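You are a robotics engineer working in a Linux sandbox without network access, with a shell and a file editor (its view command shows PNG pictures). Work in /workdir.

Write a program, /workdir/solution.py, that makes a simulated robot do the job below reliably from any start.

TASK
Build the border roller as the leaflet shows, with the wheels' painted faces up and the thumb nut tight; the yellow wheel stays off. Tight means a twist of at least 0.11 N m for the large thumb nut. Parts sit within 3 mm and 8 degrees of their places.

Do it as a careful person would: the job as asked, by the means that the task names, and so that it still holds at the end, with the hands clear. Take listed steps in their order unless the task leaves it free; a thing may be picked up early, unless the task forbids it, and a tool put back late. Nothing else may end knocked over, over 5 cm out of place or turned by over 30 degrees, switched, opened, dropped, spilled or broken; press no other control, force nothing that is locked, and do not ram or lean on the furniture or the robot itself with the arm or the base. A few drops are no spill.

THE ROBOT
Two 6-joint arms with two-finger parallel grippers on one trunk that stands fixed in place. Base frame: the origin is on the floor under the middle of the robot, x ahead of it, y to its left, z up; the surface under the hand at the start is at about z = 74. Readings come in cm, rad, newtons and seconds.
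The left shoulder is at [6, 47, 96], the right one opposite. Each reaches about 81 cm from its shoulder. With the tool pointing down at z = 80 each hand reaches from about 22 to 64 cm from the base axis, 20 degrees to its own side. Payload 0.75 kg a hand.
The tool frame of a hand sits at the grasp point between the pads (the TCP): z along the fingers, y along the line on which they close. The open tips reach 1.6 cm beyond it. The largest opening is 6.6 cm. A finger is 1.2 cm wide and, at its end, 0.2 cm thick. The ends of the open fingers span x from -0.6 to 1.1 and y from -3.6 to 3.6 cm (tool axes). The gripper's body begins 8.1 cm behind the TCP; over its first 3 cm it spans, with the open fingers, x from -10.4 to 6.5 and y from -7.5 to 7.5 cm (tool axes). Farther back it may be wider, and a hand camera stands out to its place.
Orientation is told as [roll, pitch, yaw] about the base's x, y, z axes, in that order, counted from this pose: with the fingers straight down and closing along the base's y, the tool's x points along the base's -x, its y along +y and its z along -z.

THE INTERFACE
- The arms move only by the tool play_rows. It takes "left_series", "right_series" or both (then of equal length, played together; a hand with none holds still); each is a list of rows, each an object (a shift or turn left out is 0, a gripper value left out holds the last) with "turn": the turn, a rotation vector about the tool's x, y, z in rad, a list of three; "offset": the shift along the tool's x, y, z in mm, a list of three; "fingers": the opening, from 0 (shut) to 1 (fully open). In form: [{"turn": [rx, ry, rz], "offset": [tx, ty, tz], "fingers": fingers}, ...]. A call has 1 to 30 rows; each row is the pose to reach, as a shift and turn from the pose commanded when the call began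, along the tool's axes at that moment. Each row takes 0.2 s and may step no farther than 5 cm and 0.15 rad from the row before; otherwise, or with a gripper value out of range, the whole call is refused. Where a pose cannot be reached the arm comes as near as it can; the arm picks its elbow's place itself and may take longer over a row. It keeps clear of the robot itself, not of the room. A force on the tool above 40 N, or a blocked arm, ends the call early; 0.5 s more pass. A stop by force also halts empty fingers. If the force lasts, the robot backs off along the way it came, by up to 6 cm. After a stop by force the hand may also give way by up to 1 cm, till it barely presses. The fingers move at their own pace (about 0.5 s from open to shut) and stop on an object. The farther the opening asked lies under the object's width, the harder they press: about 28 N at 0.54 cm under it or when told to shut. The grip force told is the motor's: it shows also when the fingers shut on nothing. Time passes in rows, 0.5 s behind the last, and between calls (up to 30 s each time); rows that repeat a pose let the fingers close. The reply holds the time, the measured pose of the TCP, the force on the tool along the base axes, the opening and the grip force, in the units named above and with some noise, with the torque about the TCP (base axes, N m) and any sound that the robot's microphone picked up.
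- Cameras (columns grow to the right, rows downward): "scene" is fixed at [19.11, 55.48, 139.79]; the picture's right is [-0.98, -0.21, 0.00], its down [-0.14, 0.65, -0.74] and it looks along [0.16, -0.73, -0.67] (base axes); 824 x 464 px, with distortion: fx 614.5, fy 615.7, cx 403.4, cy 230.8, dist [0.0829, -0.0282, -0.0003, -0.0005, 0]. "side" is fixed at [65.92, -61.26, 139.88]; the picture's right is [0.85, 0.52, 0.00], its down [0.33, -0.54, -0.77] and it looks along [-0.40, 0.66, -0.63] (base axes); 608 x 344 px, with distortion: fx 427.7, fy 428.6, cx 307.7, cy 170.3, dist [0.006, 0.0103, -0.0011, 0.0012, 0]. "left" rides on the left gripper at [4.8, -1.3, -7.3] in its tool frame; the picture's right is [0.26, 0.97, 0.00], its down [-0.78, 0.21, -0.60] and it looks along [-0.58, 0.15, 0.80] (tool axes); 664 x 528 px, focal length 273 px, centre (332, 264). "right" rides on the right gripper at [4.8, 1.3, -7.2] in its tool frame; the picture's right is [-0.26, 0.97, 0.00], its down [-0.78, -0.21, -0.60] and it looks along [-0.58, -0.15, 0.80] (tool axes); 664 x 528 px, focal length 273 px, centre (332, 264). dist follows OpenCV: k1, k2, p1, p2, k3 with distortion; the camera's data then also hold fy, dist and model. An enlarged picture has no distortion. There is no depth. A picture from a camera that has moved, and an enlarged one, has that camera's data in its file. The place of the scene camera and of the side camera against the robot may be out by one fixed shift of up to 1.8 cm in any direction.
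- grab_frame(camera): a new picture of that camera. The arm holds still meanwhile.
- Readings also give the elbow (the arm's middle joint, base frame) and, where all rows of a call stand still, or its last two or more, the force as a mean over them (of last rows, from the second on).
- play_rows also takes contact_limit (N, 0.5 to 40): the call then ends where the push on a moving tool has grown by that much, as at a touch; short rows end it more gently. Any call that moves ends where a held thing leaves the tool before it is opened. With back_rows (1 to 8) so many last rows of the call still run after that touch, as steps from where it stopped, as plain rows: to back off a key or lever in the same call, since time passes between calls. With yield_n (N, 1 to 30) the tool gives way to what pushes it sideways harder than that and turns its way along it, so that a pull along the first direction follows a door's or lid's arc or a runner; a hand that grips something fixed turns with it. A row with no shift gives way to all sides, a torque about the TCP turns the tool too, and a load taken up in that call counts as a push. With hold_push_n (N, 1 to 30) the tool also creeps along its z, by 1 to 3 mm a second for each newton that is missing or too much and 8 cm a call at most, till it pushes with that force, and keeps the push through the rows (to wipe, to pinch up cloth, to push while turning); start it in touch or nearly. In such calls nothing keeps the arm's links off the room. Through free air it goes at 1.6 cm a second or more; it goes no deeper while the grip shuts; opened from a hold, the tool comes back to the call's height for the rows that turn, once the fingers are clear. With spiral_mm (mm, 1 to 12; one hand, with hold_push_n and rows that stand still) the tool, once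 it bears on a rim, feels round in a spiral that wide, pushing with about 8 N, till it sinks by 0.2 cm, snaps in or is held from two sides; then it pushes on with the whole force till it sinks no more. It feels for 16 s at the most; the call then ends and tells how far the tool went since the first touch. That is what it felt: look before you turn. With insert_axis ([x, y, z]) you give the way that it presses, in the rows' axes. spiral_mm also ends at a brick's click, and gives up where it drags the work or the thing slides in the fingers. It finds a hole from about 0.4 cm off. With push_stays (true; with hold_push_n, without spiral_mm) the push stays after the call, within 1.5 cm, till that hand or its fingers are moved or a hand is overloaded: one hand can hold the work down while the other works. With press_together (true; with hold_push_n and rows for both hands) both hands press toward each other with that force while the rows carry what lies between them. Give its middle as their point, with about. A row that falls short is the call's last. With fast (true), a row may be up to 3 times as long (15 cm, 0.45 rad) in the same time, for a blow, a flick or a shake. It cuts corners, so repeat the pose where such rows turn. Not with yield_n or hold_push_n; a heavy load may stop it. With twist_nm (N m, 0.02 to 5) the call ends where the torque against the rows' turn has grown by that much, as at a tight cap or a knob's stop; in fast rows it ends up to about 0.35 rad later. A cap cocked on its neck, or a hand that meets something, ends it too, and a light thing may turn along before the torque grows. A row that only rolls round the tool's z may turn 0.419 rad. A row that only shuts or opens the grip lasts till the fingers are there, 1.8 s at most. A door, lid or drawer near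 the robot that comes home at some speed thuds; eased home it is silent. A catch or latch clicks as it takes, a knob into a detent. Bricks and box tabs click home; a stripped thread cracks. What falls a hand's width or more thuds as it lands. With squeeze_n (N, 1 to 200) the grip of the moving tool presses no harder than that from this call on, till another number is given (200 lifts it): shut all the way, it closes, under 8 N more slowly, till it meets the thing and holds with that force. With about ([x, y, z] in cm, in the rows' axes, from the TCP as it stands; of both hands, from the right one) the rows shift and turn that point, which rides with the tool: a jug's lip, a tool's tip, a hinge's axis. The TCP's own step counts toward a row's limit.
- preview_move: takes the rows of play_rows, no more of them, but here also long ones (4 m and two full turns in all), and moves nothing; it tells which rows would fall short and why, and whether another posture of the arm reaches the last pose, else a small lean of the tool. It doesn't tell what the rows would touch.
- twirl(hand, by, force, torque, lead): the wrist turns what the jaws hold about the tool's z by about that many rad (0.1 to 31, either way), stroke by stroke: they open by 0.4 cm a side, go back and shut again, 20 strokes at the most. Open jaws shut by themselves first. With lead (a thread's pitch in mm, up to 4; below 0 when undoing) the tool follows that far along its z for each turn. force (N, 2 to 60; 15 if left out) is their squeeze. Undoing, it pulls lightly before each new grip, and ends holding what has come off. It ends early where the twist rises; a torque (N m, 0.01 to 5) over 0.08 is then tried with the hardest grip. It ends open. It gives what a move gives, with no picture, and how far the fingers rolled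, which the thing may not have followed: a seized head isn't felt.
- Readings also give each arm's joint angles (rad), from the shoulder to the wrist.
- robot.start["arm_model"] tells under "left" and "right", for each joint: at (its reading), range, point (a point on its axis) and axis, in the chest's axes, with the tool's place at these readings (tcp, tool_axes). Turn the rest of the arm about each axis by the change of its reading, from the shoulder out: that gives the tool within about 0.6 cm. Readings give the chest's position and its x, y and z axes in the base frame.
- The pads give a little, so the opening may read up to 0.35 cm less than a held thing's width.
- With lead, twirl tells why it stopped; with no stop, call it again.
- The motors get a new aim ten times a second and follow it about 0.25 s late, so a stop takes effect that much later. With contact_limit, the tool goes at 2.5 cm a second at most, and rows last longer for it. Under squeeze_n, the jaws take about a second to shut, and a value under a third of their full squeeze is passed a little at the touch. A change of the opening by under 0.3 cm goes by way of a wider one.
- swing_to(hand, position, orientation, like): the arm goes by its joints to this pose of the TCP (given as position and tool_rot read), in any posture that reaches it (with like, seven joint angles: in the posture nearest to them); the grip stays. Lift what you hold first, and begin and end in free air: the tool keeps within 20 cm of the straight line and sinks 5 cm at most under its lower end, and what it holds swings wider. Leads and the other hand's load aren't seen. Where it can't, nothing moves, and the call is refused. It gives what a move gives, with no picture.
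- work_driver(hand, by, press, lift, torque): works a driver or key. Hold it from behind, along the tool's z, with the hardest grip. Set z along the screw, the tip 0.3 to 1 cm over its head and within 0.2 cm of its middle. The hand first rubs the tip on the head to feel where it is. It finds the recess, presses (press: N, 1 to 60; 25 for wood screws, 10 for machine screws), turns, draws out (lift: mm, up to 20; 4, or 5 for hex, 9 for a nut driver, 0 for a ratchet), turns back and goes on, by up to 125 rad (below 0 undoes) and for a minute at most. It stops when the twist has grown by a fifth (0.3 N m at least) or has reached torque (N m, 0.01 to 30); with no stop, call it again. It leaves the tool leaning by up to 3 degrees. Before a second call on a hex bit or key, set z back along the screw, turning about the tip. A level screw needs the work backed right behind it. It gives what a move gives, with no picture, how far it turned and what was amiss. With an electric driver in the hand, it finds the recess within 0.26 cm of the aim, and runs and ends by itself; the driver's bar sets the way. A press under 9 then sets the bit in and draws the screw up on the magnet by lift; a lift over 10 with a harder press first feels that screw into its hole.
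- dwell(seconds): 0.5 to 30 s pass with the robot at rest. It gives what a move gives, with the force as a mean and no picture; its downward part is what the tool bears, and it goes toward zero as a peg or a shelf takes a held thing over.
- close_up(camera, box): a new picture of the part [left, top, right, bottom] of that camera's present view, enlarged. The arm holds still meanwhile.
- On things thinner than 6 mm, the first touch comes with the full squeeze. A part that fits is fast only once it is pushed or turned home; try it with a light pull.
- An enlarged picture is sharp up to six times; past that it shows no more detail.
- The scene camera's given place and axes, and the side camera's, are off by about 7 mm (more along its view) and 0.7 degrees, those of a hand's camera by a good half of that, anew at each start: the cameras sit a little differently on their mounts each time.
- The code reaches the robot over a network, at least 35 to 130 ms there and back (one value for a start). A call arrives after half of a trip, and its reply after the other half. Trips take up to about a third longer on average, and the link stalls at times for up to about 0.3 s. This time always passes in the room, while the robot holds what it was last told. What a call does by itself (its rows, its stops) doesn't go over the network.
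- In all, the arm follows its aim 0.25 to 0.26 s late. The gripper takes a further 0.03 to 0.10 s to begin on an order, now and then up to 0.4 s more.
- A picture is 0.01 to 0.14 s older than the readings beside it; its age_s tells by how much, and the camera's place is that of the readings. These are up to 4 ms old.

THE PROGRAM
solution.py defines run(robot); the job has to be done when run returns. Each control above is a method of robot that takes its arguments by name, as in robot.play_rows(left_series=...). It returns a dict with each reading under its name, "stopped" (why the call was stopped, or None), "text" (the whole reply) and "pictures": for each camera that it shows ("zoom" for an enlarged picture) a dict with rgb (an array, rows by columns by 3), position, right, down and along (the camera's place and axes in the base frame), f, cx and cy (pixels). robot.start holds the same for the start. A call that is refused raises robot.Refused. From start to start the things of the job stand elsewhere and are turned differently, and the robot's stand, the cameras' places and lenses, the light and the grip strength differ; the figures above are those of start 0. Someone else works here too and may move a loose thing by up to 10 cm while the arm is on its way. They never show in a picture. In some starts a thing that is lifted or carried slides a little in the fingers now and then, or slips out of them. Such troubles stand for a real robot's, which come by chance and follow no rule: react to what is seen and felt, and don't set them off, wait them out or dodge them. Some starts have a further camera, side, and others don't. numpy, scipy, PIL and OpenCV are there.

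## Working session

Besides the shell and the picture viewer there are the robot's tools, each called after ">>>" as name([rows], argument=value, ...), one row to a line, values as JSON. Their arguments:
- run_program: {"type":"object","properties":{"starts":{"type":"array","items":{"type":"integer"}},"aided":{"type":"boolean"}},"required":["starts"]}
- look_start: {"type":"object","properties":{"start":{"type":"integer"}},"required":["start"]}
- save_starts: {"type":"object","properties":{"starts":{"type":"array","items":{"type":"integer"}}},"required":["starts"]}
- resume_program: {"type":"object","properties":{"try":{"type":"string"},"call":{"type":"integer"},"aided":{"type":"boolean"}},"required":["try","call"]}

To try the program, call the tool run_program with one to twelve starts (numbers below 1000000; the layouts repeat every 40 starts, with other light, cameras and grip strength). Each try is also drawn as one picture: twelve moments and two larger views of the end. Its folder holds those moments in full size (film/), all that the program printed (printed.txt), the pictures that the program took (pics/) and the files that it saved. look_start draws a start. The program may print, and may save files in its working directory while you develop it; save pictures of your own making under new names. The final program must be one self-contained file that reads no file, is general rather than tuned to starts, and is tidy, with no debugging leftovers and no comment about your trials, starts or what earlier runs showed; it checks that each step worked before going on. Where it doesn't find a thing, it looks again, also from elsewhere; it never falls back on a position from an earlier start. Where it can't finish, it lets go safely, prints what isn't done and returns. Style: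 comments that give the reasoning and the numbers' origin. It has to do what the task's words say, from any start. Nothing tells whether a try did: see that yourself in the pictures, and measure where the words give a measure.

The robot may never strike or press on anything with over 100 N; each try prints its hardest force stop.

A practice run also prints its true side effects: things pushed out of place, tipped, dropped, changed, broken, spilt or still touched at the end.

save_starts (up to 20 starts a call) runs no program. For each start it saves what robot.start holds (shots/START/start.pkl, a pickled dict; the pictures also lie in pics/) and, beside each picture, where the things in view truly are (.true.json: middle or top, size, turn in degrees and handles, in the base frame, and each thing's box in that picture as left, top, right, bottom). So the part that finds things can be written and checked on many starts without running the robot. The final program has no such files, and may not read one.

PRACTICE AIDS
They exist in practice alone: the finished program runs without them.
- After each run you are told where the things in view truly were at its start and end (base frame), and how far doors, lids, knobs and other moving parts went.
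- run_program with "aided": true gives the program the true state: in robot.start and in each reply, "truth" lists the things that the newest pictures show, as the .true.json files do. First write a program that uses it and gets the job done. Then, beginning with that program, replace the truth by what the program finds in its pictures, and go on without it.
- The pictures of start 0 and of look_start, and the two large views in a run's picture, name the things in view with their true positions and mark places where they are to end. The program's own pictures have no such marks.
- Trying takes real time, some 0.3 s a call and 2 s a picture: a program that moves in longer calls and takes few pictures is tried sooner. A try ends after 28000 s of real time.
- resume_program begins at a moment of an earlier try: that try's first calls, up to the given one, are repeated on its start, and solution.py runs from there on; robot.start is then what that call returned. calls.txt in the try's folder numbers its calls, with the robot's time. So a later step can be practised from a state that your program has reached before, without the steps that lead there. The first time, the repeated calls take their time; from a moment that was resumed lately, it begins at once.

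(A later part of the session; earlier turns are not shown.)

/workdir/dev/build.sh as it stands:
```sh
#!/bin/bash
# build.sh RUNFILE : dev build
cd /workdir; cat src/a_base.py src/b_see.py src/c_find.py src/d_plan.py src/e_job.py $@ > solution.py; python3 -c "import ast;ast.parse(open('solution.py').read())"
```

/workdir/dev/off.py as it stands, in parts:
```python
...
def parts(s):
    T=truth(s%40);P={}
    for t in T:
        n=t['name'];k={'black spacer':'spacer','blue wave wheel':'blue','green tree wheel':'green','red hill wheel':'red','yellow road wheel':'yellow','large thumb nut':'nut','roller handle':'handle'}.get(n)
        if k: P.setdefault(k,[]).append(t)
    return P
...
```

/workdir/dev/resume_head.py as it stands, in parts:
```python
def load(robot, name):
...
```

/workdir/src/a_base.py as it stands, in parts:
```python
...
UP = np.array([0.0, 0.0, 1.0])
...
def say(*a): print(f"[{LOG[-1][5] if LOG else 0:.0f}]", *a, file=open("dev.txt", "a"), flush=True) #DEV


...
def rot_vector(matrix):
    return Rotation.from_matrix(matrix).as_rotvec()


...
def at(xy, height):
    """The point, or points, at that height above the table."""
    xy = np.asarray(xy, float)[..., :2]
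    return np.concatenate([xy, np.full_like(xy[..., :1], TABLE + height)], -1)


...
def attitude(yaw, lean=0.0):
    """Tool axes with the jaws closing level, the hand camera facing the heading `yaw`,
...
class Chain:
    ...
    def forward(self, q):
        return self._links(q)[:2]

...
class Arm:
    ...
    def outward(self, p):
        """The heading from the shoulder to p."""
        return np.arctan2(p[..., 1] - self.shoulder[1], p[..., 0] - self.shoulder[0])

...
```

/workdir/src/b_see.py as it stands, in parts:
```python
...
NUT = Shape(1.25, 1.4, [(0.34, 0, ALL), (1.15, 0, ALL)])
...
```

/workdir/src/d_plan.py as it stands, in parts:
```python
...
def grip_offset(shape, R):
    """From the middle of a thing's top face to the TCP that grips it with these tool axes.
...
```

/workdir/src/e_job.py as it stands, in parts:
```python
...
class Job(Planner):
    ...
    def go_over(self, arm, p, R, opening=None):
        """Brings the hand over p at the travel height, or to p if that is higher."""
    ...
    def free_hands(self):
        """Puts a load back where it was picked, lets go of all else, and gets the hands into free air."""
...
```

```bash
cd /workdir; grep -A60 "SCREW" runs/017_start9/dev.txt | head -20 | cut -c1-220; grep -A70 "SCREW" runs/017_start31/dev.txt | tail -45| cut -c1-220; grep -A200 "SCREW" runs/017_start31/dev.txt | tail -n +72| cut -c1-220; python3 - <<'E'
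import pickle,numpy as np
np.set_printoptions(precision=3,suppress=True,linewidth=200)
LOG,V,F=pickle.load(open('runs/017_start9/log.pkl','rb'))
for l in LOG:
    if 438<l[5]<452: print(l[0],l[2],l[3]-l[2],l[4],l[5],l[6],l[7])
E
```

```text
[367] SCREW right [2557.53    1.44]
[367] HOLD left 28.0
[375]   way ...................................#######################....................... 3.0000000000000004
[382]   closed 2.65 [0.94 0.64 0.51]
[386]   nut [ 2.27 -1.89  7.71] 0.79
[391]    roll t=393.0 q7 -0.033->-2.593 of -2.600 M [0.24, -0.15, -0.02] F [-4.5, -8.7, -0.8] w 4.09 0.1  []
[391]   nut [ 2.05 -3.24  7.65] 0.89
[394]    moved [ 0.43 -1.37 -2.26]
[396]    moved [-0.24  0.27  1.45]
[398]    roll t=402.1 q7 -2.587->2.595 of 2.600 M [-0.2, 0.25, 0.0] F [0.5, 2.6, 5.9] w 2.25 9.6  []
[403]    roll t=406.8 q7 2.595->-2.593 of -2.600 M [-0.25, 0.14, -0.01] F [1.4, 4.6, 0.0] w 4.07 0.1  []
[403]   nut [ 1.99 -3.66  7.18] 0.88
[408]    moved [-0.29 -3.86 -6.64]
[409]    moved [ 0.46 -1.85 -2.88]
[410]    moved [-0.2  -0.04 -0.49]
[412]    roll t=416.0 q7 -2.590->2.590 of 2.600 M [0.2, -0.12, 0.06] F [-5.7, -8.3, -0.7] w 2.44 10.1  []
[417]    roll t=420.7 q7 2.594->-2.598 of -2.600 M [0.18, -0.19, 0.01] F [-4.8, -6.1, -2.4] w 4.14 0.1  []
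[417]   nut [ 1.28 -4.44  6.12] 0.88
[422]    moved [ 1.14  0.53 -0.86]
[424]    roll t=428.1 q7 -2.599->2.596 of 2.600 M [0.12, 0.03, 0.07] F [-1.6, -2.0, 0.8] w 2.28 9.9  []
[426]   nut [0.1  2.81 2.87] 0.85
[432]    roll t=436.8 q7 -2.597->2.592 of 2.600 M [-0.21, -0.22, 0.02] F [-2.0, 1.9, -0.8] w 2.42 9.8  []
[438]    roll t=441.5 q7 2.595->-2.601 of -2.600 M [-0.26, -0.09, 0.01] F [1.6, -1.8, -2.2] w 4.13 0.0  []
[438]   nut [-1.05  3.26  1.98] 0.83
[444]    roll t=449.8 q7 -2.596->2.592 of 2.600 M [-0.26, -0.25, 0.05] F [-7.2, 11.3, -0.4] w 2.25 10.2  []
[451]    roll t=454.4 q7 2.598->-2.597 of -2.600 M [0.21, 0.09, -0.06] F [8.6, -13.3, 1.1] w 4.07 0.1  []
[451]   nut [-1.01  3.81  0.95] 0.84
[456]    moved [ 0.62 -0.42  0.49]
[457]    roll t=462.2 q7 -2.587->2.592 of 2.600 M [-0.24, -0.12, 0.05] F [-3.6, 3.5, -0.2] w 2.42 10.0  []
[463]    roll t=466.9 q7 2.595->-2.595 of -2.600 M [0.2, 0.13, -0.05] F [-0.1, -0.7, -0.9] w 4.13 0.1  []
[463]   nut [-0.74  3.6   0.18] 0.85
[468]    moved [-0.63  2.02 -0.93]
[469]    moved [ 1.25 -0.2  -0.34]
[471]    roll t=473.8 q7 -2.594->-0.836 of 2.600 M [-0.26, -0.03, -0.2] F [-2.5, 4.4, -0.8] w 2.29 9.4 stopped in row 7 (left hand): the torque grew by the amount asked; the []
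[475]    roll t=476.8 q7 -0.841->-2.608 of -2.600 M [-0.21, -0.12, 0.01] F [-1.0, 1.6, -5.4] w 4.14 0.0  []
[475]   nut [-2.64  3.91  0.2 ] 0.85
[478]    moved [ 1.65 -4.75 13.8 ]
[479]    moved [-0.12 -2.12 11.53]
[480]    moved [-0.34 -1.73  6.83]
[482]    roll t=482.7 q7 -2.622->-2.583 of -2.570 M [-0.01, 0.11, 0.0] F [4.1, -7.3, -0.7] w 2.24 32.8  []
[482]    roll t=483.7 q7 -2.583->-2.551 of -2.540 M [0.02, -0.04, -0.04] F [0.2, -1.0, 0.4] w 2.24 33.0  []
[482]    roll t=484.8 q7 -2.551->-2.526 of -2.510 M [-0.08, 0.1, -0.02] F [-1.5, -0.1, -0.2] w 2.23 32.8  []
[482]    roll t=485.9 q7 -2.526->-2.494 of -2.480 M [0.28, 0.14, 0.0] F [7.9, -14.2, 1.0] w 2.24 33.3  []
[482]    roll t=486.9 q7 -2.494->-2.466 of -2.450 M [0.19, 0.2, 0.09] F [7.4, -14.0, 0.6] w 2.25 32.7  []
[482]    roll t=487.9 q7 -2.466->-2.440 of -2.420 M [0.14, 0.26, 0.07] F [7.2, -14.3, 0.7] w 2.24 32.8  []
[482]    roll t=489.0 q7 -2.440->-2.413 of -2.390 M [-0.33, -0.06, 0.13] F [-7.8, 10.5, -1.3] w 2.24 33.2  []
[482]    roll t=490.0 q7 -2.413->-2.381 of -2.360 M [0.24, 0.08, 0.12] F [2.4, -5.1, 0.0] w 2.24 33.0  []
[482]    roll t=491.0 q7 -2.381->-2.354 of -2.330 M [0.11, 0.17, 0.15] F [1.1, -1.3, -0.1] w 2.24 33.2  []
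[482]    roll t=492.2 q7 -2.354->-2.325 of -2.300 M [0.09, 0.17, 0.18] F [0.4, -0.8, 0.3] w 2.25 32.5  []
[482]    roll t=493.2 q7 -2.325->-2.291 of -2.270 M [0.14, 0.2, 0.18] F [7.7, -12.2, -0.6] w 2.25 32.6  []
[482]    roll t=494.3 q7 -2.291->-2.260 of -2.240 M [-0.06, -0.11, 0.13] F [2.5, -5.1, -0.5] w 2.25 33.6  []
[482]    roll t=495.5 q7 -2.260->-2.222 of -2.210 M [-0.24, -0.11, 0.01] F [-3.7, 7.6, -1.6] w 0.0 20.9 stopped in row 2 (left hand): the held thing left the tool; the comman []
[482]    roll t=496.6 q7 -2.222->-2.184 of -2.180 M [-0.29, -0.08, 0.03] F [-4.6, 8.5, -1.2] w 0.0 21.2  []
[482]    roll t=497.6 q7 -2.184->-2.155 of -2.150 M [-0.28, -0.08, 0.04] F [-5.9, 7.2, -2.3] w 0.0 21.0  []
[482]    roll t=498.7 q7 -2.155->-2.123 of -2.120 M [-0.24, -0.05, 0.07] F [-4.0, 8.8, -1.8] w 0.0 20.7  []
[482]    roll t=499.7 q7 -2.123->-2.090 of -2.090 M [-0.15, -0.01, 0.06] F [-4.5, 6.6, -0.7] w 0.0 20.6  []
[482]    roll t=500.8 q7 -2.090->-2.064 of -2.060 M [0.21, 0.12, 0.02] F [4.1, -7.5, 1.6] w 0.0 20.7  []
[482]    roll t=501.8 q7 -2.064->-2.035 of -2.030 M [0.05, 0.11, 0.03] F [3.4, -3.4, 0.7] w 0.0 20.9  []
[482]    roll t=502.8 q7 -2.035->-2.007 of -2.000 M [-0.07, -0.05, 0.05] F [1.0, -1.6, -1.2] w 0.0 20.4  []
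[482]    roll t=503.9 q7 -2.007->-1.978 of -1.970 M [0.04, 0.13, 0.08] F [2.5, -3.5, 0.1] w 0.0 20.6  []
[482]    roll t=504.9 q7 -1.978->-1.939 of -1.940 M [-0.01, 0.05, 0.01] F [2.8, -5.3, 1.2] w 0.0 20.6  []
[482]    roll t=506.0 q7 -1.939->-1.917 of -1.910 M [-0.09, -0.03, 0.03] F [1.4, -1.8, 0.3] w 0.0 21.0  []
[482]    roll t=507.0 q7 -1.917->-1.883 of -1.880 M [-0.3, -0.09, 0.03] F [-5.5, 8.7, -1.4] w 0.0 21.1  []
[482]   TWIST 0.18
[508]    roll t=509.5 q7 -1.875->-2.601 of -2.600 M [0.08, 0.04, -0.03] F [4.4, -7.9, -1.6] w 4.09 0.0  []
[508]   nut [-2.3   5.16  0.14] 0.88
[511]    moved [0.95 1.24 4.02]
[512]    moved [1.14 0.43 3.62]
[513]    moved [-0.26 -0.86  3.32]
[514]    roll t=515.6 q7 -2.579->-2.169 of 2.600 M [0.21, 0.09, -0.13] F [2.0, -7.7, 0.4] w 2.17 8.0 stopped in row 4 (left hand): the torque grew by the amount asked; the []
[517]    roll t=518.1 q7 -2.186->-2.623 of -2.600 M [-0.15, -0.05, 0.0] F [-3.7, 7.0, -4.2] w 4.06 0.1  []
[517]   nut [-4.01  6.93 -0.07] 0.81
[520]    moved [ 0.55 -2.44  4.62]
[521]    moved [-0.15 -0.24 -0.07]
[522]    roll t=522.9 q7 -2.638->-2.611 of -2.570 M [-0.34, -0.11, 0.21] F [-4.6, 7.5, 0.1] w 2.35 33.4  []
[522]    roll t=523.9 q7 -2.611->-2.574 of -2.540 M [0.3, 0.11, 0.12] F [10.2, -14.8, 0.3] w 2.34 32.5  []
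[522]    roll t=525.0 q7 -2.574->-2.544 of -2.510 M [-0.29, -0.08, 0.14] F [-2.6, 3.7, 0.0] w 2.33 32.6  []
[522]    roll t=526.0 q7 -2.544->-2.511 of -2.480 M [-0.19, -0.25, 0.11] F [-3.0, 4.7, -0.9] w 2.32 33.1  []
[522]    roll t=527.0 q7 -2.511->-2.475 of -2.450 M [-0.22, -0.24, 0.09] F [-2.2, 4.1, -0.3] w 2.31 32.8  []
[522]    roll t=528.1 q7 -2.475->-2.447 of -2.420 M [-0.29, -0.06, 0.06] F [-3.0, 5.7, 0.2] w 2.3 32.7  []
[522]    roll t=529.1 q7 -2.447->-2.406 of -2.390 M [0.3, 0.03, -0.09] F [5.8, -8.3, -0.2] w 2.29 33.6  []
[522]    roll t=530.2 q7 -2.406->-2.390 of -2.360 M [-0.3, -0.06, 0.09] F [-2.7, 5.6, 0.0] w 2.28 32.9  []
[522]    roll t=531.2 q7 -2.390->-2.362 of -2.330 M [-0.22, -0.26, 0.14] F [-3.6, 4.5, -0.6] w 2.23 33.1  []
[522]    roll t=532.2 q7 -2.362->-2.334 of -2.300 M [-0.13, -0.28, 0.18] F [-3.3, 4.8, 0.0] w 2.22 32.9  []
[522]    roll t=533.3 q7 -2.334->-2.312 of -2.270 M [0.21, 0.35, 0.23] F [9.3, -13.7, 0.2] w 2.22 33.4  []
[522]    roll t=534.3 q7 -2.312->-2.275 of -2.240 M [-0.09, -0.21, 0.24] F [2.7, -3.9, 0.2] w 2.22 32.9  []
[522]    roll t=535.4 q7 -2.275->-2.250 of -2.210 M [-0.21, -0.38, 0.22] F [-3.8, 7.2, -0.1] w 2.22 32.8  []
[522]    roll t=536.4 q7 -2.250->-2.228 of -2.180 M [-0.28, -0.07, 0.45] F [-3.3, 6.3, 0.0] w 2.22 32.7  []
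[522]   TWIST 0.23
right [ 1.05   0.752  1.079 -0.021  1.27   2.592] [-0.002 -0.026 -0.012  0.002  0.009 -0.001] 3 440.4 [6.5, 11.7, -0.4] 4.14
right [ 1.052  0.753  1.08  -0.032  1.275 -2.584] [ 0.005 -0.009 -0.004 -0.004  0.001  0.004] 2 445.2 [3.8, 5.9, 3.6] 4.14
right [ 1.054  0.753  1.083 -0.033  1.273 -2.58 ] [ 0.007 -0.009 -0.004 -0.005  0.     0.005] 2 446.2 [3.8, 6.6, 3.8] 4.14
right [ 1.054  0.752  1.084 -0.031  1.275 -2.58 ] [-0.    -0.026 -0.01  -0.     0.001  0.   ] 3 447.5 [1.5, 3.5, -1.6] 2.66
right [ 1.052  0.752  1.084 -0.031  1.276 -2.582] [ 0.001 -0.027 -0.009 -0.001  0.     0.002] 3 448.9 [1.8, 2.3, -1.9] 4.43
right [ 1.052  0.723  1.028 -0.032  1.365 -2.582] [ 0.002 -0.048 -0.011  0.001  0.004  0.002] 3 450.2 [1.0, 1.4, -5.8] 4.43
```

```bash
cd /workdir; for s in 4 9 0; do echo == $s; grep -A22 "stopped in row.*torque" runs/017_start$s/dev.txt | cut -c1-190; done; python3 - <<'E'
import pickle,numpy as np
np.set_printoptions(precision=3,suppress=True,linewidth=200)
LOG,V,F=pickle.load(open('runs/017_start31/log.pkl','rb'))
for l in LOG:
    if 466<l[5]<483 or 507<l[5]<523: print(l[0],l[1],l[2],l[3]-l[2],l[4],l[5],l[6],l[7])
E
```

```text
== 4
[666]    roll t=670.3 q7 -2.596->-0.136 of 2.600 M [-0.16, -0.12, -0.14] F [-5.5, 11.2, 0.4] w 2.3 9.6 stopped in row 11 (left hand): the torque grew by the amount asked; th []
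[672]    roll t=673.7 q7 -0.145->-2.609 of -2.600 M [0.18, 0.16, -0.02] F [8.5, -14.7, -2.2] w 4.07 0.1  []
[672]   nut [ 0.04  4.54 -1.87] 0.77
[675]    moved [-1.67 -1.53  8.07]
[676]    moved [ 0.53 -2.13  8.07]
[677]    moved [ 0.24 -1.14  5.85]
[678]    roll t=679.5 q7 -2.596->-2.584 of -2.570 M [0.24, 0.11, 0.05] F [1.9, -6.2, -5.7] w 2.24 33.0  []
[678]    roll t=680.7 q7 -2.584->-2.559 of -2.540 M [-0.13, -0.19, 0.07] F [0.0, -3.0, -8.0] w 2.23 32.7  []
[678]    roll t=681.7 q7 -2.559->-2.538 of -2.510 M [0.09, 0.14, 0.18] F [3.0, -6.3, -6.1] w 2.22 32.9  []
[678]    roll t=682.7 q7 -2.538->-2.505 of -2.480 M [0.21, 0.17, 0.22] F [1.6, -2.0, -5.5] w 2.21 32.6  []
[678]    roll t=683.8 q7 -2.505->-2.478 of -2.450 M [0.27, 0.19, 0.22] F [1.4, -3.4, -5.4] w 2.21 32.7  []
[678]    roll t=684.8 q7 -2.478->-2.449 of -2.420 M [-0.14, -0.24, 0.23] F [-1.6, 4.7, -8.9] w 2.21 32.9  []
[678]    roll t=685.8 q7 -2.449->-2.423 of -2.390 M [0.11, 0.22, 0.27] F [3.8, -6.2, -6.7] w 2.21 33.5  []
[678]    roll t=686.9 q7 -2.423->-2.392 of -2.360 M [-0.03, -0.1, 0.2] F [1.1, -3.0, -7.1] w 2.21 33.1  []
[678]    roll t=687.9 q7 -2.392->-2.357 of -2.330 M [-0.08, -0.13, 0.21] F [-1.4, 3.5, -8.3] w 2.21 33.1  []
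[678]    roll t=688.9 q7 -2.357->-2.331 of -2.300 M [0.22, 0.35, 0.26] F [6.0, -9.9, -4.1] w 2.21 33.0  []
[678]    roll t=690.0 q7 -2.331->-2.310 of -2.270 M [-0.03, -0.13, 0.32] F [0.1, 0.3, -7.4] w 2.21 32.8  []
[678]    roll t=691.0 q7 -2.310->-2.278 of -2.240 M [0.06, -0.06, 0.4] F [-2.5, 4.8, -6.6] w 2.22 32.7  []
[678]   TWIST 0.32
== 9
[599]    roll t=602.7 q7 -2.595->-0.121 of 2.600 M [-0.2, 0.06, -0.01] F [1.8, 4.9, 1.3] w 2.31 8.7 stopped in row 10 (right hand): the torque grew by the amount asked; t []
[604]    roll t=606.2 q7 -0.130->-2.602 of -2.600 M [-0.27, 0.06, -0.03] F [3.7, 6.1, -2.9] w 4.1 0.2  []
[604]   nut [ 0.89 -4.71  1.53] 0.89
[608]    roll t=608.9 q7 -2.604->-2.585 of -2.570 M [0.27, -0.03, 0.11] F [-4.4, -6.9, -0.9] w 2.23 32.8  []
[608]    roll t=609.9 q7 -2.585->-2.562 of -2.540 M [-0.01, -0.04, 0.23] F [-2.0, -4.1, -0.4] w 2.22 33.2  []
[608]    roll t=611.0 q7 -2.562->-2.526 of -2.510 M [0.1, 0.08, 0.2] F [1.7, 2.4, -0.9] w 2.22 33.1  []
[608]    roll t=612.0 q7 -2.526->-2.501 of -2.480 M [-0.27, 0.04, 0.21] F [4.4, 7.9, 0.0] w 2.22 32.9  []
[608]    roll t=613.0 q7 -2.501->-2.476 of -2.450 M [-0.26, 0.03, 0.23] F [4.3, 6.9, 0.2] w 2.22 33.1  []
[608]    roll t=614.0 q7 -2.476->-2.443 of -2.420 M [-0.34, 0.06, 0.25] F [9.2, 17.8, 0.4] w 2.22 32.6  []
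[608]    roll t=615.3 q7 -2.443->-2.407 of -2.390 M [-0.38, 0.04, 0.21] F [3.7, 7.2, -3.6] w 2.22 32.4  []
[608]    roll t=616.3 q7 -2.407->-2.385 of -2.360 M [-0.37, 0.06, 0.26] F [5.6, 10.3, -3.1] w 2.22 32.9  []
[608]    roll t=617.3 q7 -2.385->-2.356 of -2.330 M [0.13, -0.23, 0.29] F [-4.2, -4.3, -7.3] w 2.22 33.2  []
[608]    roll t=618.4 q7 -2.356->-2.325 of -2.300 M [-0.4, 0.12, 0.23] F [6.5, 11.5, -3.0] w 2.22 32.7  []
[608]   TWIST 0.26
== 0
[618]    roll t=621.8 q7 -2.601->-0.159 of 2.600 M [0.19, 0.16, -0.05] F [3.2, -5.5, 0.8] w 2.29 11.0 stopped in row 10 (left hand): the torque grew by the amount asked; th []
[623]    roll t=625.3 q7 -0.164->-2.601 of -2.600 M [0.28, 0.14, -0.01] F [9.4, -20.3, -1.4] w 4.13 0.1  []
[623]   nut [ 4.49  2.19 -0.06] 0.88
[627]    moved [-0.65  0.14  0.96]
[628]    roll t=628.8 q7 -2.607->-2.597 of -2.570 M [0.32, 0.31, 0.19] F [9.9, -16.8, -1.9] w 2.19 28.2  []
[628]    roll t=629.8 q7 -2.597->-2.559 of -2.540 M [-0.13, -0.18, 0.21] F [-4.5, 11.2, -8.5] w 2.19 28.0  []
[628]    roll t=630.9 q7 -2.559->-2.534 of -2.510 M [0.13, 0.26, 0.25] F [4.1, -6.9, -4.5] w 2.19 27.9  []
[628]    roll t=631.9 q7 -2.534->-2.503 of -2.480 M [0.1, 0.03, 0.22] F [1.3, -3.5, -6.1] w 2.19 28.2  []
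[628]    roll t=632.9 q7 -2.503->-2.476 of -2.450 M [0.15, 0.27, 0.25] F [3.9, -7.2, -6.0] w 2.19 28.3  []
[628]    roll t=633.9 q7 -2.476->-2.440 of -2.420 M [0.15, 0.28, 0.3] F [1.8, -5.9, -4.6] w 2.19 28.0  []
[628]    roll t=634.9 q7 -2.440->-2.421 of -2.390 M [0.25, 0.34, 0.25] F [5.0, -9.5, -4.8] w 2.19 28.4  []
[628]    roll t=635.9 q7 -2.421->-2.395 of -2.360 M [0.14, 0.19, 0.42] F [3.8, -6.0, -4.7] w 2.23 28.2  []
[628]   TWIST 0.25
left [1.024 0.802 1.017 0.022 1.314 2.595] [1.02  0.804 1.014 0.028 1.321 2.593] [ 0.001 -0.005 -0.013 -0.003  0.004 -0.004] 2 468.3 [-11.8, 16.7, 0.6] 4.13
left [1.02  0.804 1.014 0.028 1.321 2.593] [1.021 0.809 1.002 0.024 1.319 2.593] [ 0.005 -0.01  -0.005 -0.005 -0.008  0.002] 2 469.3 [-7.3, 12.2, 1.2] 4.13
left [1.021 0.809 1.002 0.024 1.319 2.593] [1.022 0.81  1.003 0.02  1.317 2.594] [ 0.001 -0.03  -0.004  0.     0.001 -0.003] 3 470.7 [1.5, -2.8, -2.4] 2.44
left [1.023 0.809 1.004 0.023 1.318 0.836] [1.024 0.805 1.006 0.022 1.315 0.841] [ 0.001 -0.026 -0.005 -0.002  0.002 -0.007] 3 475.0 [11.6, -18.6, -2.8] 4.14
left [1.024 0.803 1.005 0.022 1.317 2.608] [1.028 0.779 1.011 0.021 1.309 2.622] [ 0.002 -0.029  0.008  0.    -0.004 -0.011] 2 478.3 [13.2, -20.3, -1.3] 4.14
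left [1.028 0.779 1.011 0.021 1.309 2.622] [1.028 0.78  1.016 0.022 1.317 2.628] [-0.002  0.011  0.009 -0.    -0.    -0.014] 2 479.3 [-2.6, 3.9, 2.0] 4.14
left [1.028 0.78  1.016 0.022 1.317 2.628] [1.028 0.78  1.031 0.022 1.299 2.628] [-0.004  0.024 -0.004  0.001  0.009 -0.013] 2 480.4 [1.1, -3.9, 4.6] 4.14
left [1.028 0.78  1.031 0.022 1.299 2.628] [1.028 0.781 1.031 0.024 1.3   2.622] [ 0.    -0.013 -0.004 -0.004  0.002 -0.004] 3 481.6 [8.8, -12.9, 0.1] 2.31
left [1.028 0.776 1.029 0.024 1.303 1.883] [1.029 0.777 1.024 0.024 1.315 1.875] [-0.001 -0.014  0.002 -0.002 -0.01  -0.002] 3 508.2 [-1.7, 2.6, -3.5] 4.09
left [1.029 0.776 1.025 0.023 1.31  2.601] [1.021 0.788 1.026 0.023 1.316 2.586] [-0.001  0.017  0.    -0.001 -0.003 -0.002] 2 510.9 [-4.8, 6.7, 1.0] 4.09
left [1.021 0.788 1.026 0.023 1.316 2.586] [1.022 0.788 1.027 0.021 1.31  2.583] [ 0.005  0.018 -0.001 -0.003 -0.002 -0.002] 2 511.9 [0.2, -0.4, 3.5] 4.09
left [1.022 0.788 1.027 0.021 1.31  2.583] [1.026 0.791 1.022 0.022 1.313 2.583] [ 0.003  0.016 -0.003  0.001 -0.006 -0.002] 2 512.9 [-10.1, 18.3, -1.3] 4.09
left [1.026 0.791 1.022 0.022 1.313 2.583] [1.025 0.791 1.021 0.022 1.312 2.579] [ 0.001 -0.012 -0.001 -0.002 -0.001  0.   ] 3 514.4 [-0.2, 0.1, 0.1] 2.38
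left [1.031 0.791 1.021 0.032 1.308 2.169] [1.031 0.791 1.02  0.027 1.309 2.186] [ 0.001 -0.012 -0.001  0.003 -0.003 -0.021] 3 516.9 [6.8, -10.6, -0.5] 4.06
left [1.031 0.79  1.02  0.028 1.311 2.623] [1.027 0.784 1.032 0.022 1.306 2.632] [-0.003 -0.034  0.013 -0.003 -0.012 -0.019] 2 519.6 [11.6, -19.7, -2.2] 4.06
left [1.027 0.784 1.032 0.022 1.306 2.632] [1.026 0.782 1.052 0.021 1.291 2.638] [-0.004  0.015  0.002  0.002 -0.002 -0.023] 2 520.6 [3.2, -4.7, 2.8] 4.06
left [1.026 0.782 1.052 0.021 1.291 2.638] [1.025 0.783 1.051 0.023 1.293 2.638] [ 0.001 -0.012  0.001 -0.002 -0.003 -0.012] 3 521.9 [-1.0, 2.1, -0.2] 2.35
```

```bash
cd /workdir; cat > dev/probe3.py <<'E'

def run(robot):
    import re
    job = Job(robot)
    job.free_hands()
    arm = job.arms[1]
    y = -10
    R0 = attitude(arm.outward(at((30, y), 0)))
    for opening in (4.1, 6.6):
      job.go_over(arm, at((30, y), 16), R0, opening)
      base_p, base_R = arm.chain.forward(arm.command)
      for yaw in (-180, 0, 90) if opening < 5 else (90,):
        R = attitude(np.radians(yaw), 0)
        res = []
        for x in (17.5, 17.8, 18, 18.2, 18.4, 18.6, 18.8, 19, 19.3, 19.6, 20, 20.5, 21, 21.5, 22, 22.5, 23, 24, 25, 26, 27, 28, 29):
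            rows = [{"offset": (10 * base_R.T @ (at((x, y), h + 1.6) - base_p)).tolist(), "turn": rot_vector(base_R.T @ R).tolist()} for h in (14, -3)]
            t = robot.preview_move(**{arm.side + "_series": rows})["text"]
            m = re.search(r'short by ([0-9.]+)', t)
            res.append((x, round(float(m[1]) - 3, 1) if m else None))
        say(opening, yaw, res)
    for lean in (10, 15, 20, 25, 30, 40):
        R = attitude(np.pi, np.radians(lean)); res = []
        for x in (18, 18.2, 18.4, 18.6, 18.8, 19, 19.3):
            p = at((x, y), 1.4) + grip_offset(NUT, R)
            rows = [{"offset": (10 * base_R.T @ (p + h * UP - base_p)).tolist(), "turn": rot_vector(base_R.T @ R).tolist()} for h in (14, 0)]
            t = robot.preview_move(**{arm.side + "_series": rows})["text"]
            m = re.search(r'short by ([0-9.]+)', t)
            res.append((x, float(m[1]) if m else None))
        say("lean", lean, res)
E
dev/build.sh dev/probe3.py; cd dev; python3 - <<'E'
from off import *
o=[]
for s in range(40):
    P=parts(s); xs=[(round(t['centre'][0],1),k) for k,ts in P.items() for t in ts if k not in('yellow',)]
    o.append((min(xs),s))
print(sorted(o)[:14])
E
```

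```text
[((18.8, 'nut'), 27), ((18.8, 'spacer'), 36), ((19.6, 'nut'), 1), ((19.9, 'spacer'), 5), ((19.9, 'spacer'), 18), ((20.5, 'nut'), 0), ((20.8, 'spacer'), 22), ((20.9, 'spacer'), 31), ((22.0, 'blue'), 32), ((22.9, 'spacer'), 17), ((23.7, 'spacer'), 30), ((24.0, 'spacer'), 29), ((24.1, 'nut'), 23), ((24.3, 'spacer'), 3)]
```

>>> run_program(starts=[27])

```text
start 27: the program ran to its end; ended at 28 s after 141 calls; force stops 0; side effects: none; picture: runs/019_start27/film.png
truly, at the start (base frame, cm): roller handle middle [34.4, 12.0, 79.1], turned 89.0 degrees; black spacer middle [48.0, 2.3, 74.4], turned -62.0 degrees; blue wave wheel middle [36.3, -9.2, 74.8], turned 105.0 degrees; black spacer middle [40.8, 3.8, 74.4], turned -116.0 degrees; green tree wheel middle [27.7, -17.2, 74.8], turned 149.0 degrees; black spacer middle [26.8, -10.3, 74.4], turned 71.0 degrees; red hill wheel middle [24.3, 13.3, 74.8], turned -45.0 degrees; large thumb nut middle [18.8, -9.9, 74.7], turned -130.0 degrees; yellow road wheel middle [45.7, -12.0, 74.8], turned -129.0 degrees; red globe segment middle [30.6, -35.3, 79.9], turned -90.0 degrees; green globe segment middle [38.8, -35.3, 79.9], turned -90.0 degrees; blue globe segment middle [22.4, -35.3, 79.9], turned -90.0 degrees; purple globe segment middle [47.0, -35.3, 79.9], turned -90.0 degrees; leaflet middle [64.2, -4.6, 87.3], turned -86.0 degrees; drying board middle [34.7, -35.0, 74.9], turned -90.0 degrees; globe pillar middle [38.2, -45.5, 84.0], turned -180.0 degrees
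truly, at the end (base frame, cm): roller handle middle [34.4, 12.0, 79.1], turned 89.0 degrees; black spacer middle [48.0, 2.3, 74.4], turned -62.0 degrees; blue wave wheel middle [36.3, -9.2, 74.8], turned 105.0 degrees; black spacer middle [40.8, 3.8, 74.4], turned -116.0 degrees; green tree wheel middle [27.7, -17.2, 74.8], turned 149.0 degrees; black spacer middle [26.8, -10.3, 74.4], turned 71.0 degrees; red hill wheel middle [24.3, 13.3, 74.8], turned -45.0 degrees; large thumb nut middle [18.8, -9.9, 74.7], turned -130.0 degrees; yellow road wheel middle [45.7, -12.0, 74.8], turned -129.0 degrees; red globe segment middle [30.6, -35.3, 79.9], turned -90.0 degrees; blue globe segment middle [22.4, -35.3, 79.9], turned -90.0 degrees; green globe segment middle [38.8, -35.3, 79.9], turned -90.0 degrees; drying board middle [34.7, -35.0, 74.9], turned -90.0 degrees; purple globe segment middle [47.0, -35.3, 79.9], turned -90.0 degrees; leaflet middle [64.2, -4.6, 87.3], turned -86.0 degrees; model hut middle [38.8, 42.8, 75.3], turned 180.0 degrees
```

```bash
cd /workdir; cat runs/019_start27/dev.txt
```

```text
[9] 4.1 -180 [(17.5, 9.5), (17.8, 9.5), (18, 9.4), (18.2, 8.7), (18.4, 8.5), (18.6, 7.8), (18.8, 7.4), (19, 7.0), (19.3, 6.2), (19.6, 5.5), (20, 4.3), (20.5, 2.6), (21, -0.6), (21.5, -0.9), (22, -1.5), (22.5, -1.5), (23, -1.5), (24, -1.5), (25, -1.5), (26, -1.5), (27, -1.5), (28, -1.8), (29, None)]
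[9] 4.1 0 [(17.5, 9.8), (17.8, 9.8), (18, 9.8), (18.2, 9.8), (18.4, 9.8), (18.6, 9.8), (18.8, 9.7), (19, 8.6), (19.3, 7.1), (19.6, 5.7), (20, 4.1), (20.5, 3.5), (21, 1.1), (21.5, 1.1), (22, 1.1), (22.5, 1.1), (23, 1.1), (24, 0.1), (25, None), (26, None), (27, None), (28, None), (29, None)]
[9] 4.1 90 [(17.5, 9.9), (17.8, 9.9), (18, 9.9), (18.2, 9.9), (18.4, 9.9), (18.6, 9.9), (18.8, 9.9), (19, 9.9), (19.3, 9.9), (19.6, 9.9), (20, 9.0), (20.5, 7.9), (21, 6.7), (21.5, 5.6), (22, 4.4), (22.5, 0.9), (23, 0.9), (24, 0.9), (25, 0.8), (26, None), (27, None), (28, None), (29, None)]
[19] 6.6 90 [(17.5, 9.9), (17.8, 9.9), (18, 9.9), (18.2, 9.9), (18.4, 9.9), (18.6, 9.9), (18.8, 9.9), (19, 9.9), (19.3, 9.9), (19.6, 9.9), (20, 9.9), (20.5, 9.9), (21, 9.7), (21.5, 8.4), (22, 7.4), (22.5, 6.2), (23, 5.1), (24, 0.9), (25, 0.8), (26, None), (27, None), (28, None), (29, None)]
[19] lean 10 [(18, 9.1), (18.2, 8.8), (18.4, 7.8), (18.6, 6.7), (18.8, 6.0), (19, 5.1), (19.3, 3.1)]
[19] lean 15 [(18, 8.9), (18.2, 8.8), (18.4, 7.6), (18.6, 6.0), (18.8, 4.1), (19, None), (19.3, None)]
[19] lean 20 [(18, 8.9), (18.2, 8.8), (18.4, 7.8), (18.6, None), (18.8, None), (19, None), (19.3, None)]
[19] lean 25 [(18, 8.9), (18.2, 8.8), (18.4, 8.5), (18.6, None), (18.8, None), (19, None), (19.3, None)]
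[19] lean 30 [(18, 8.8), (18.2, 8.8), (18.4, 8.6), (18.6, 6.0), (18.8, None), (19, None), (19.3, None)]
[19] lean 40 [(18, 8.9), (18.2, 8.8), (18.4, 8.7), (18.6, 8.3), (18.8, None), (19, None), (19.3, None)]
```

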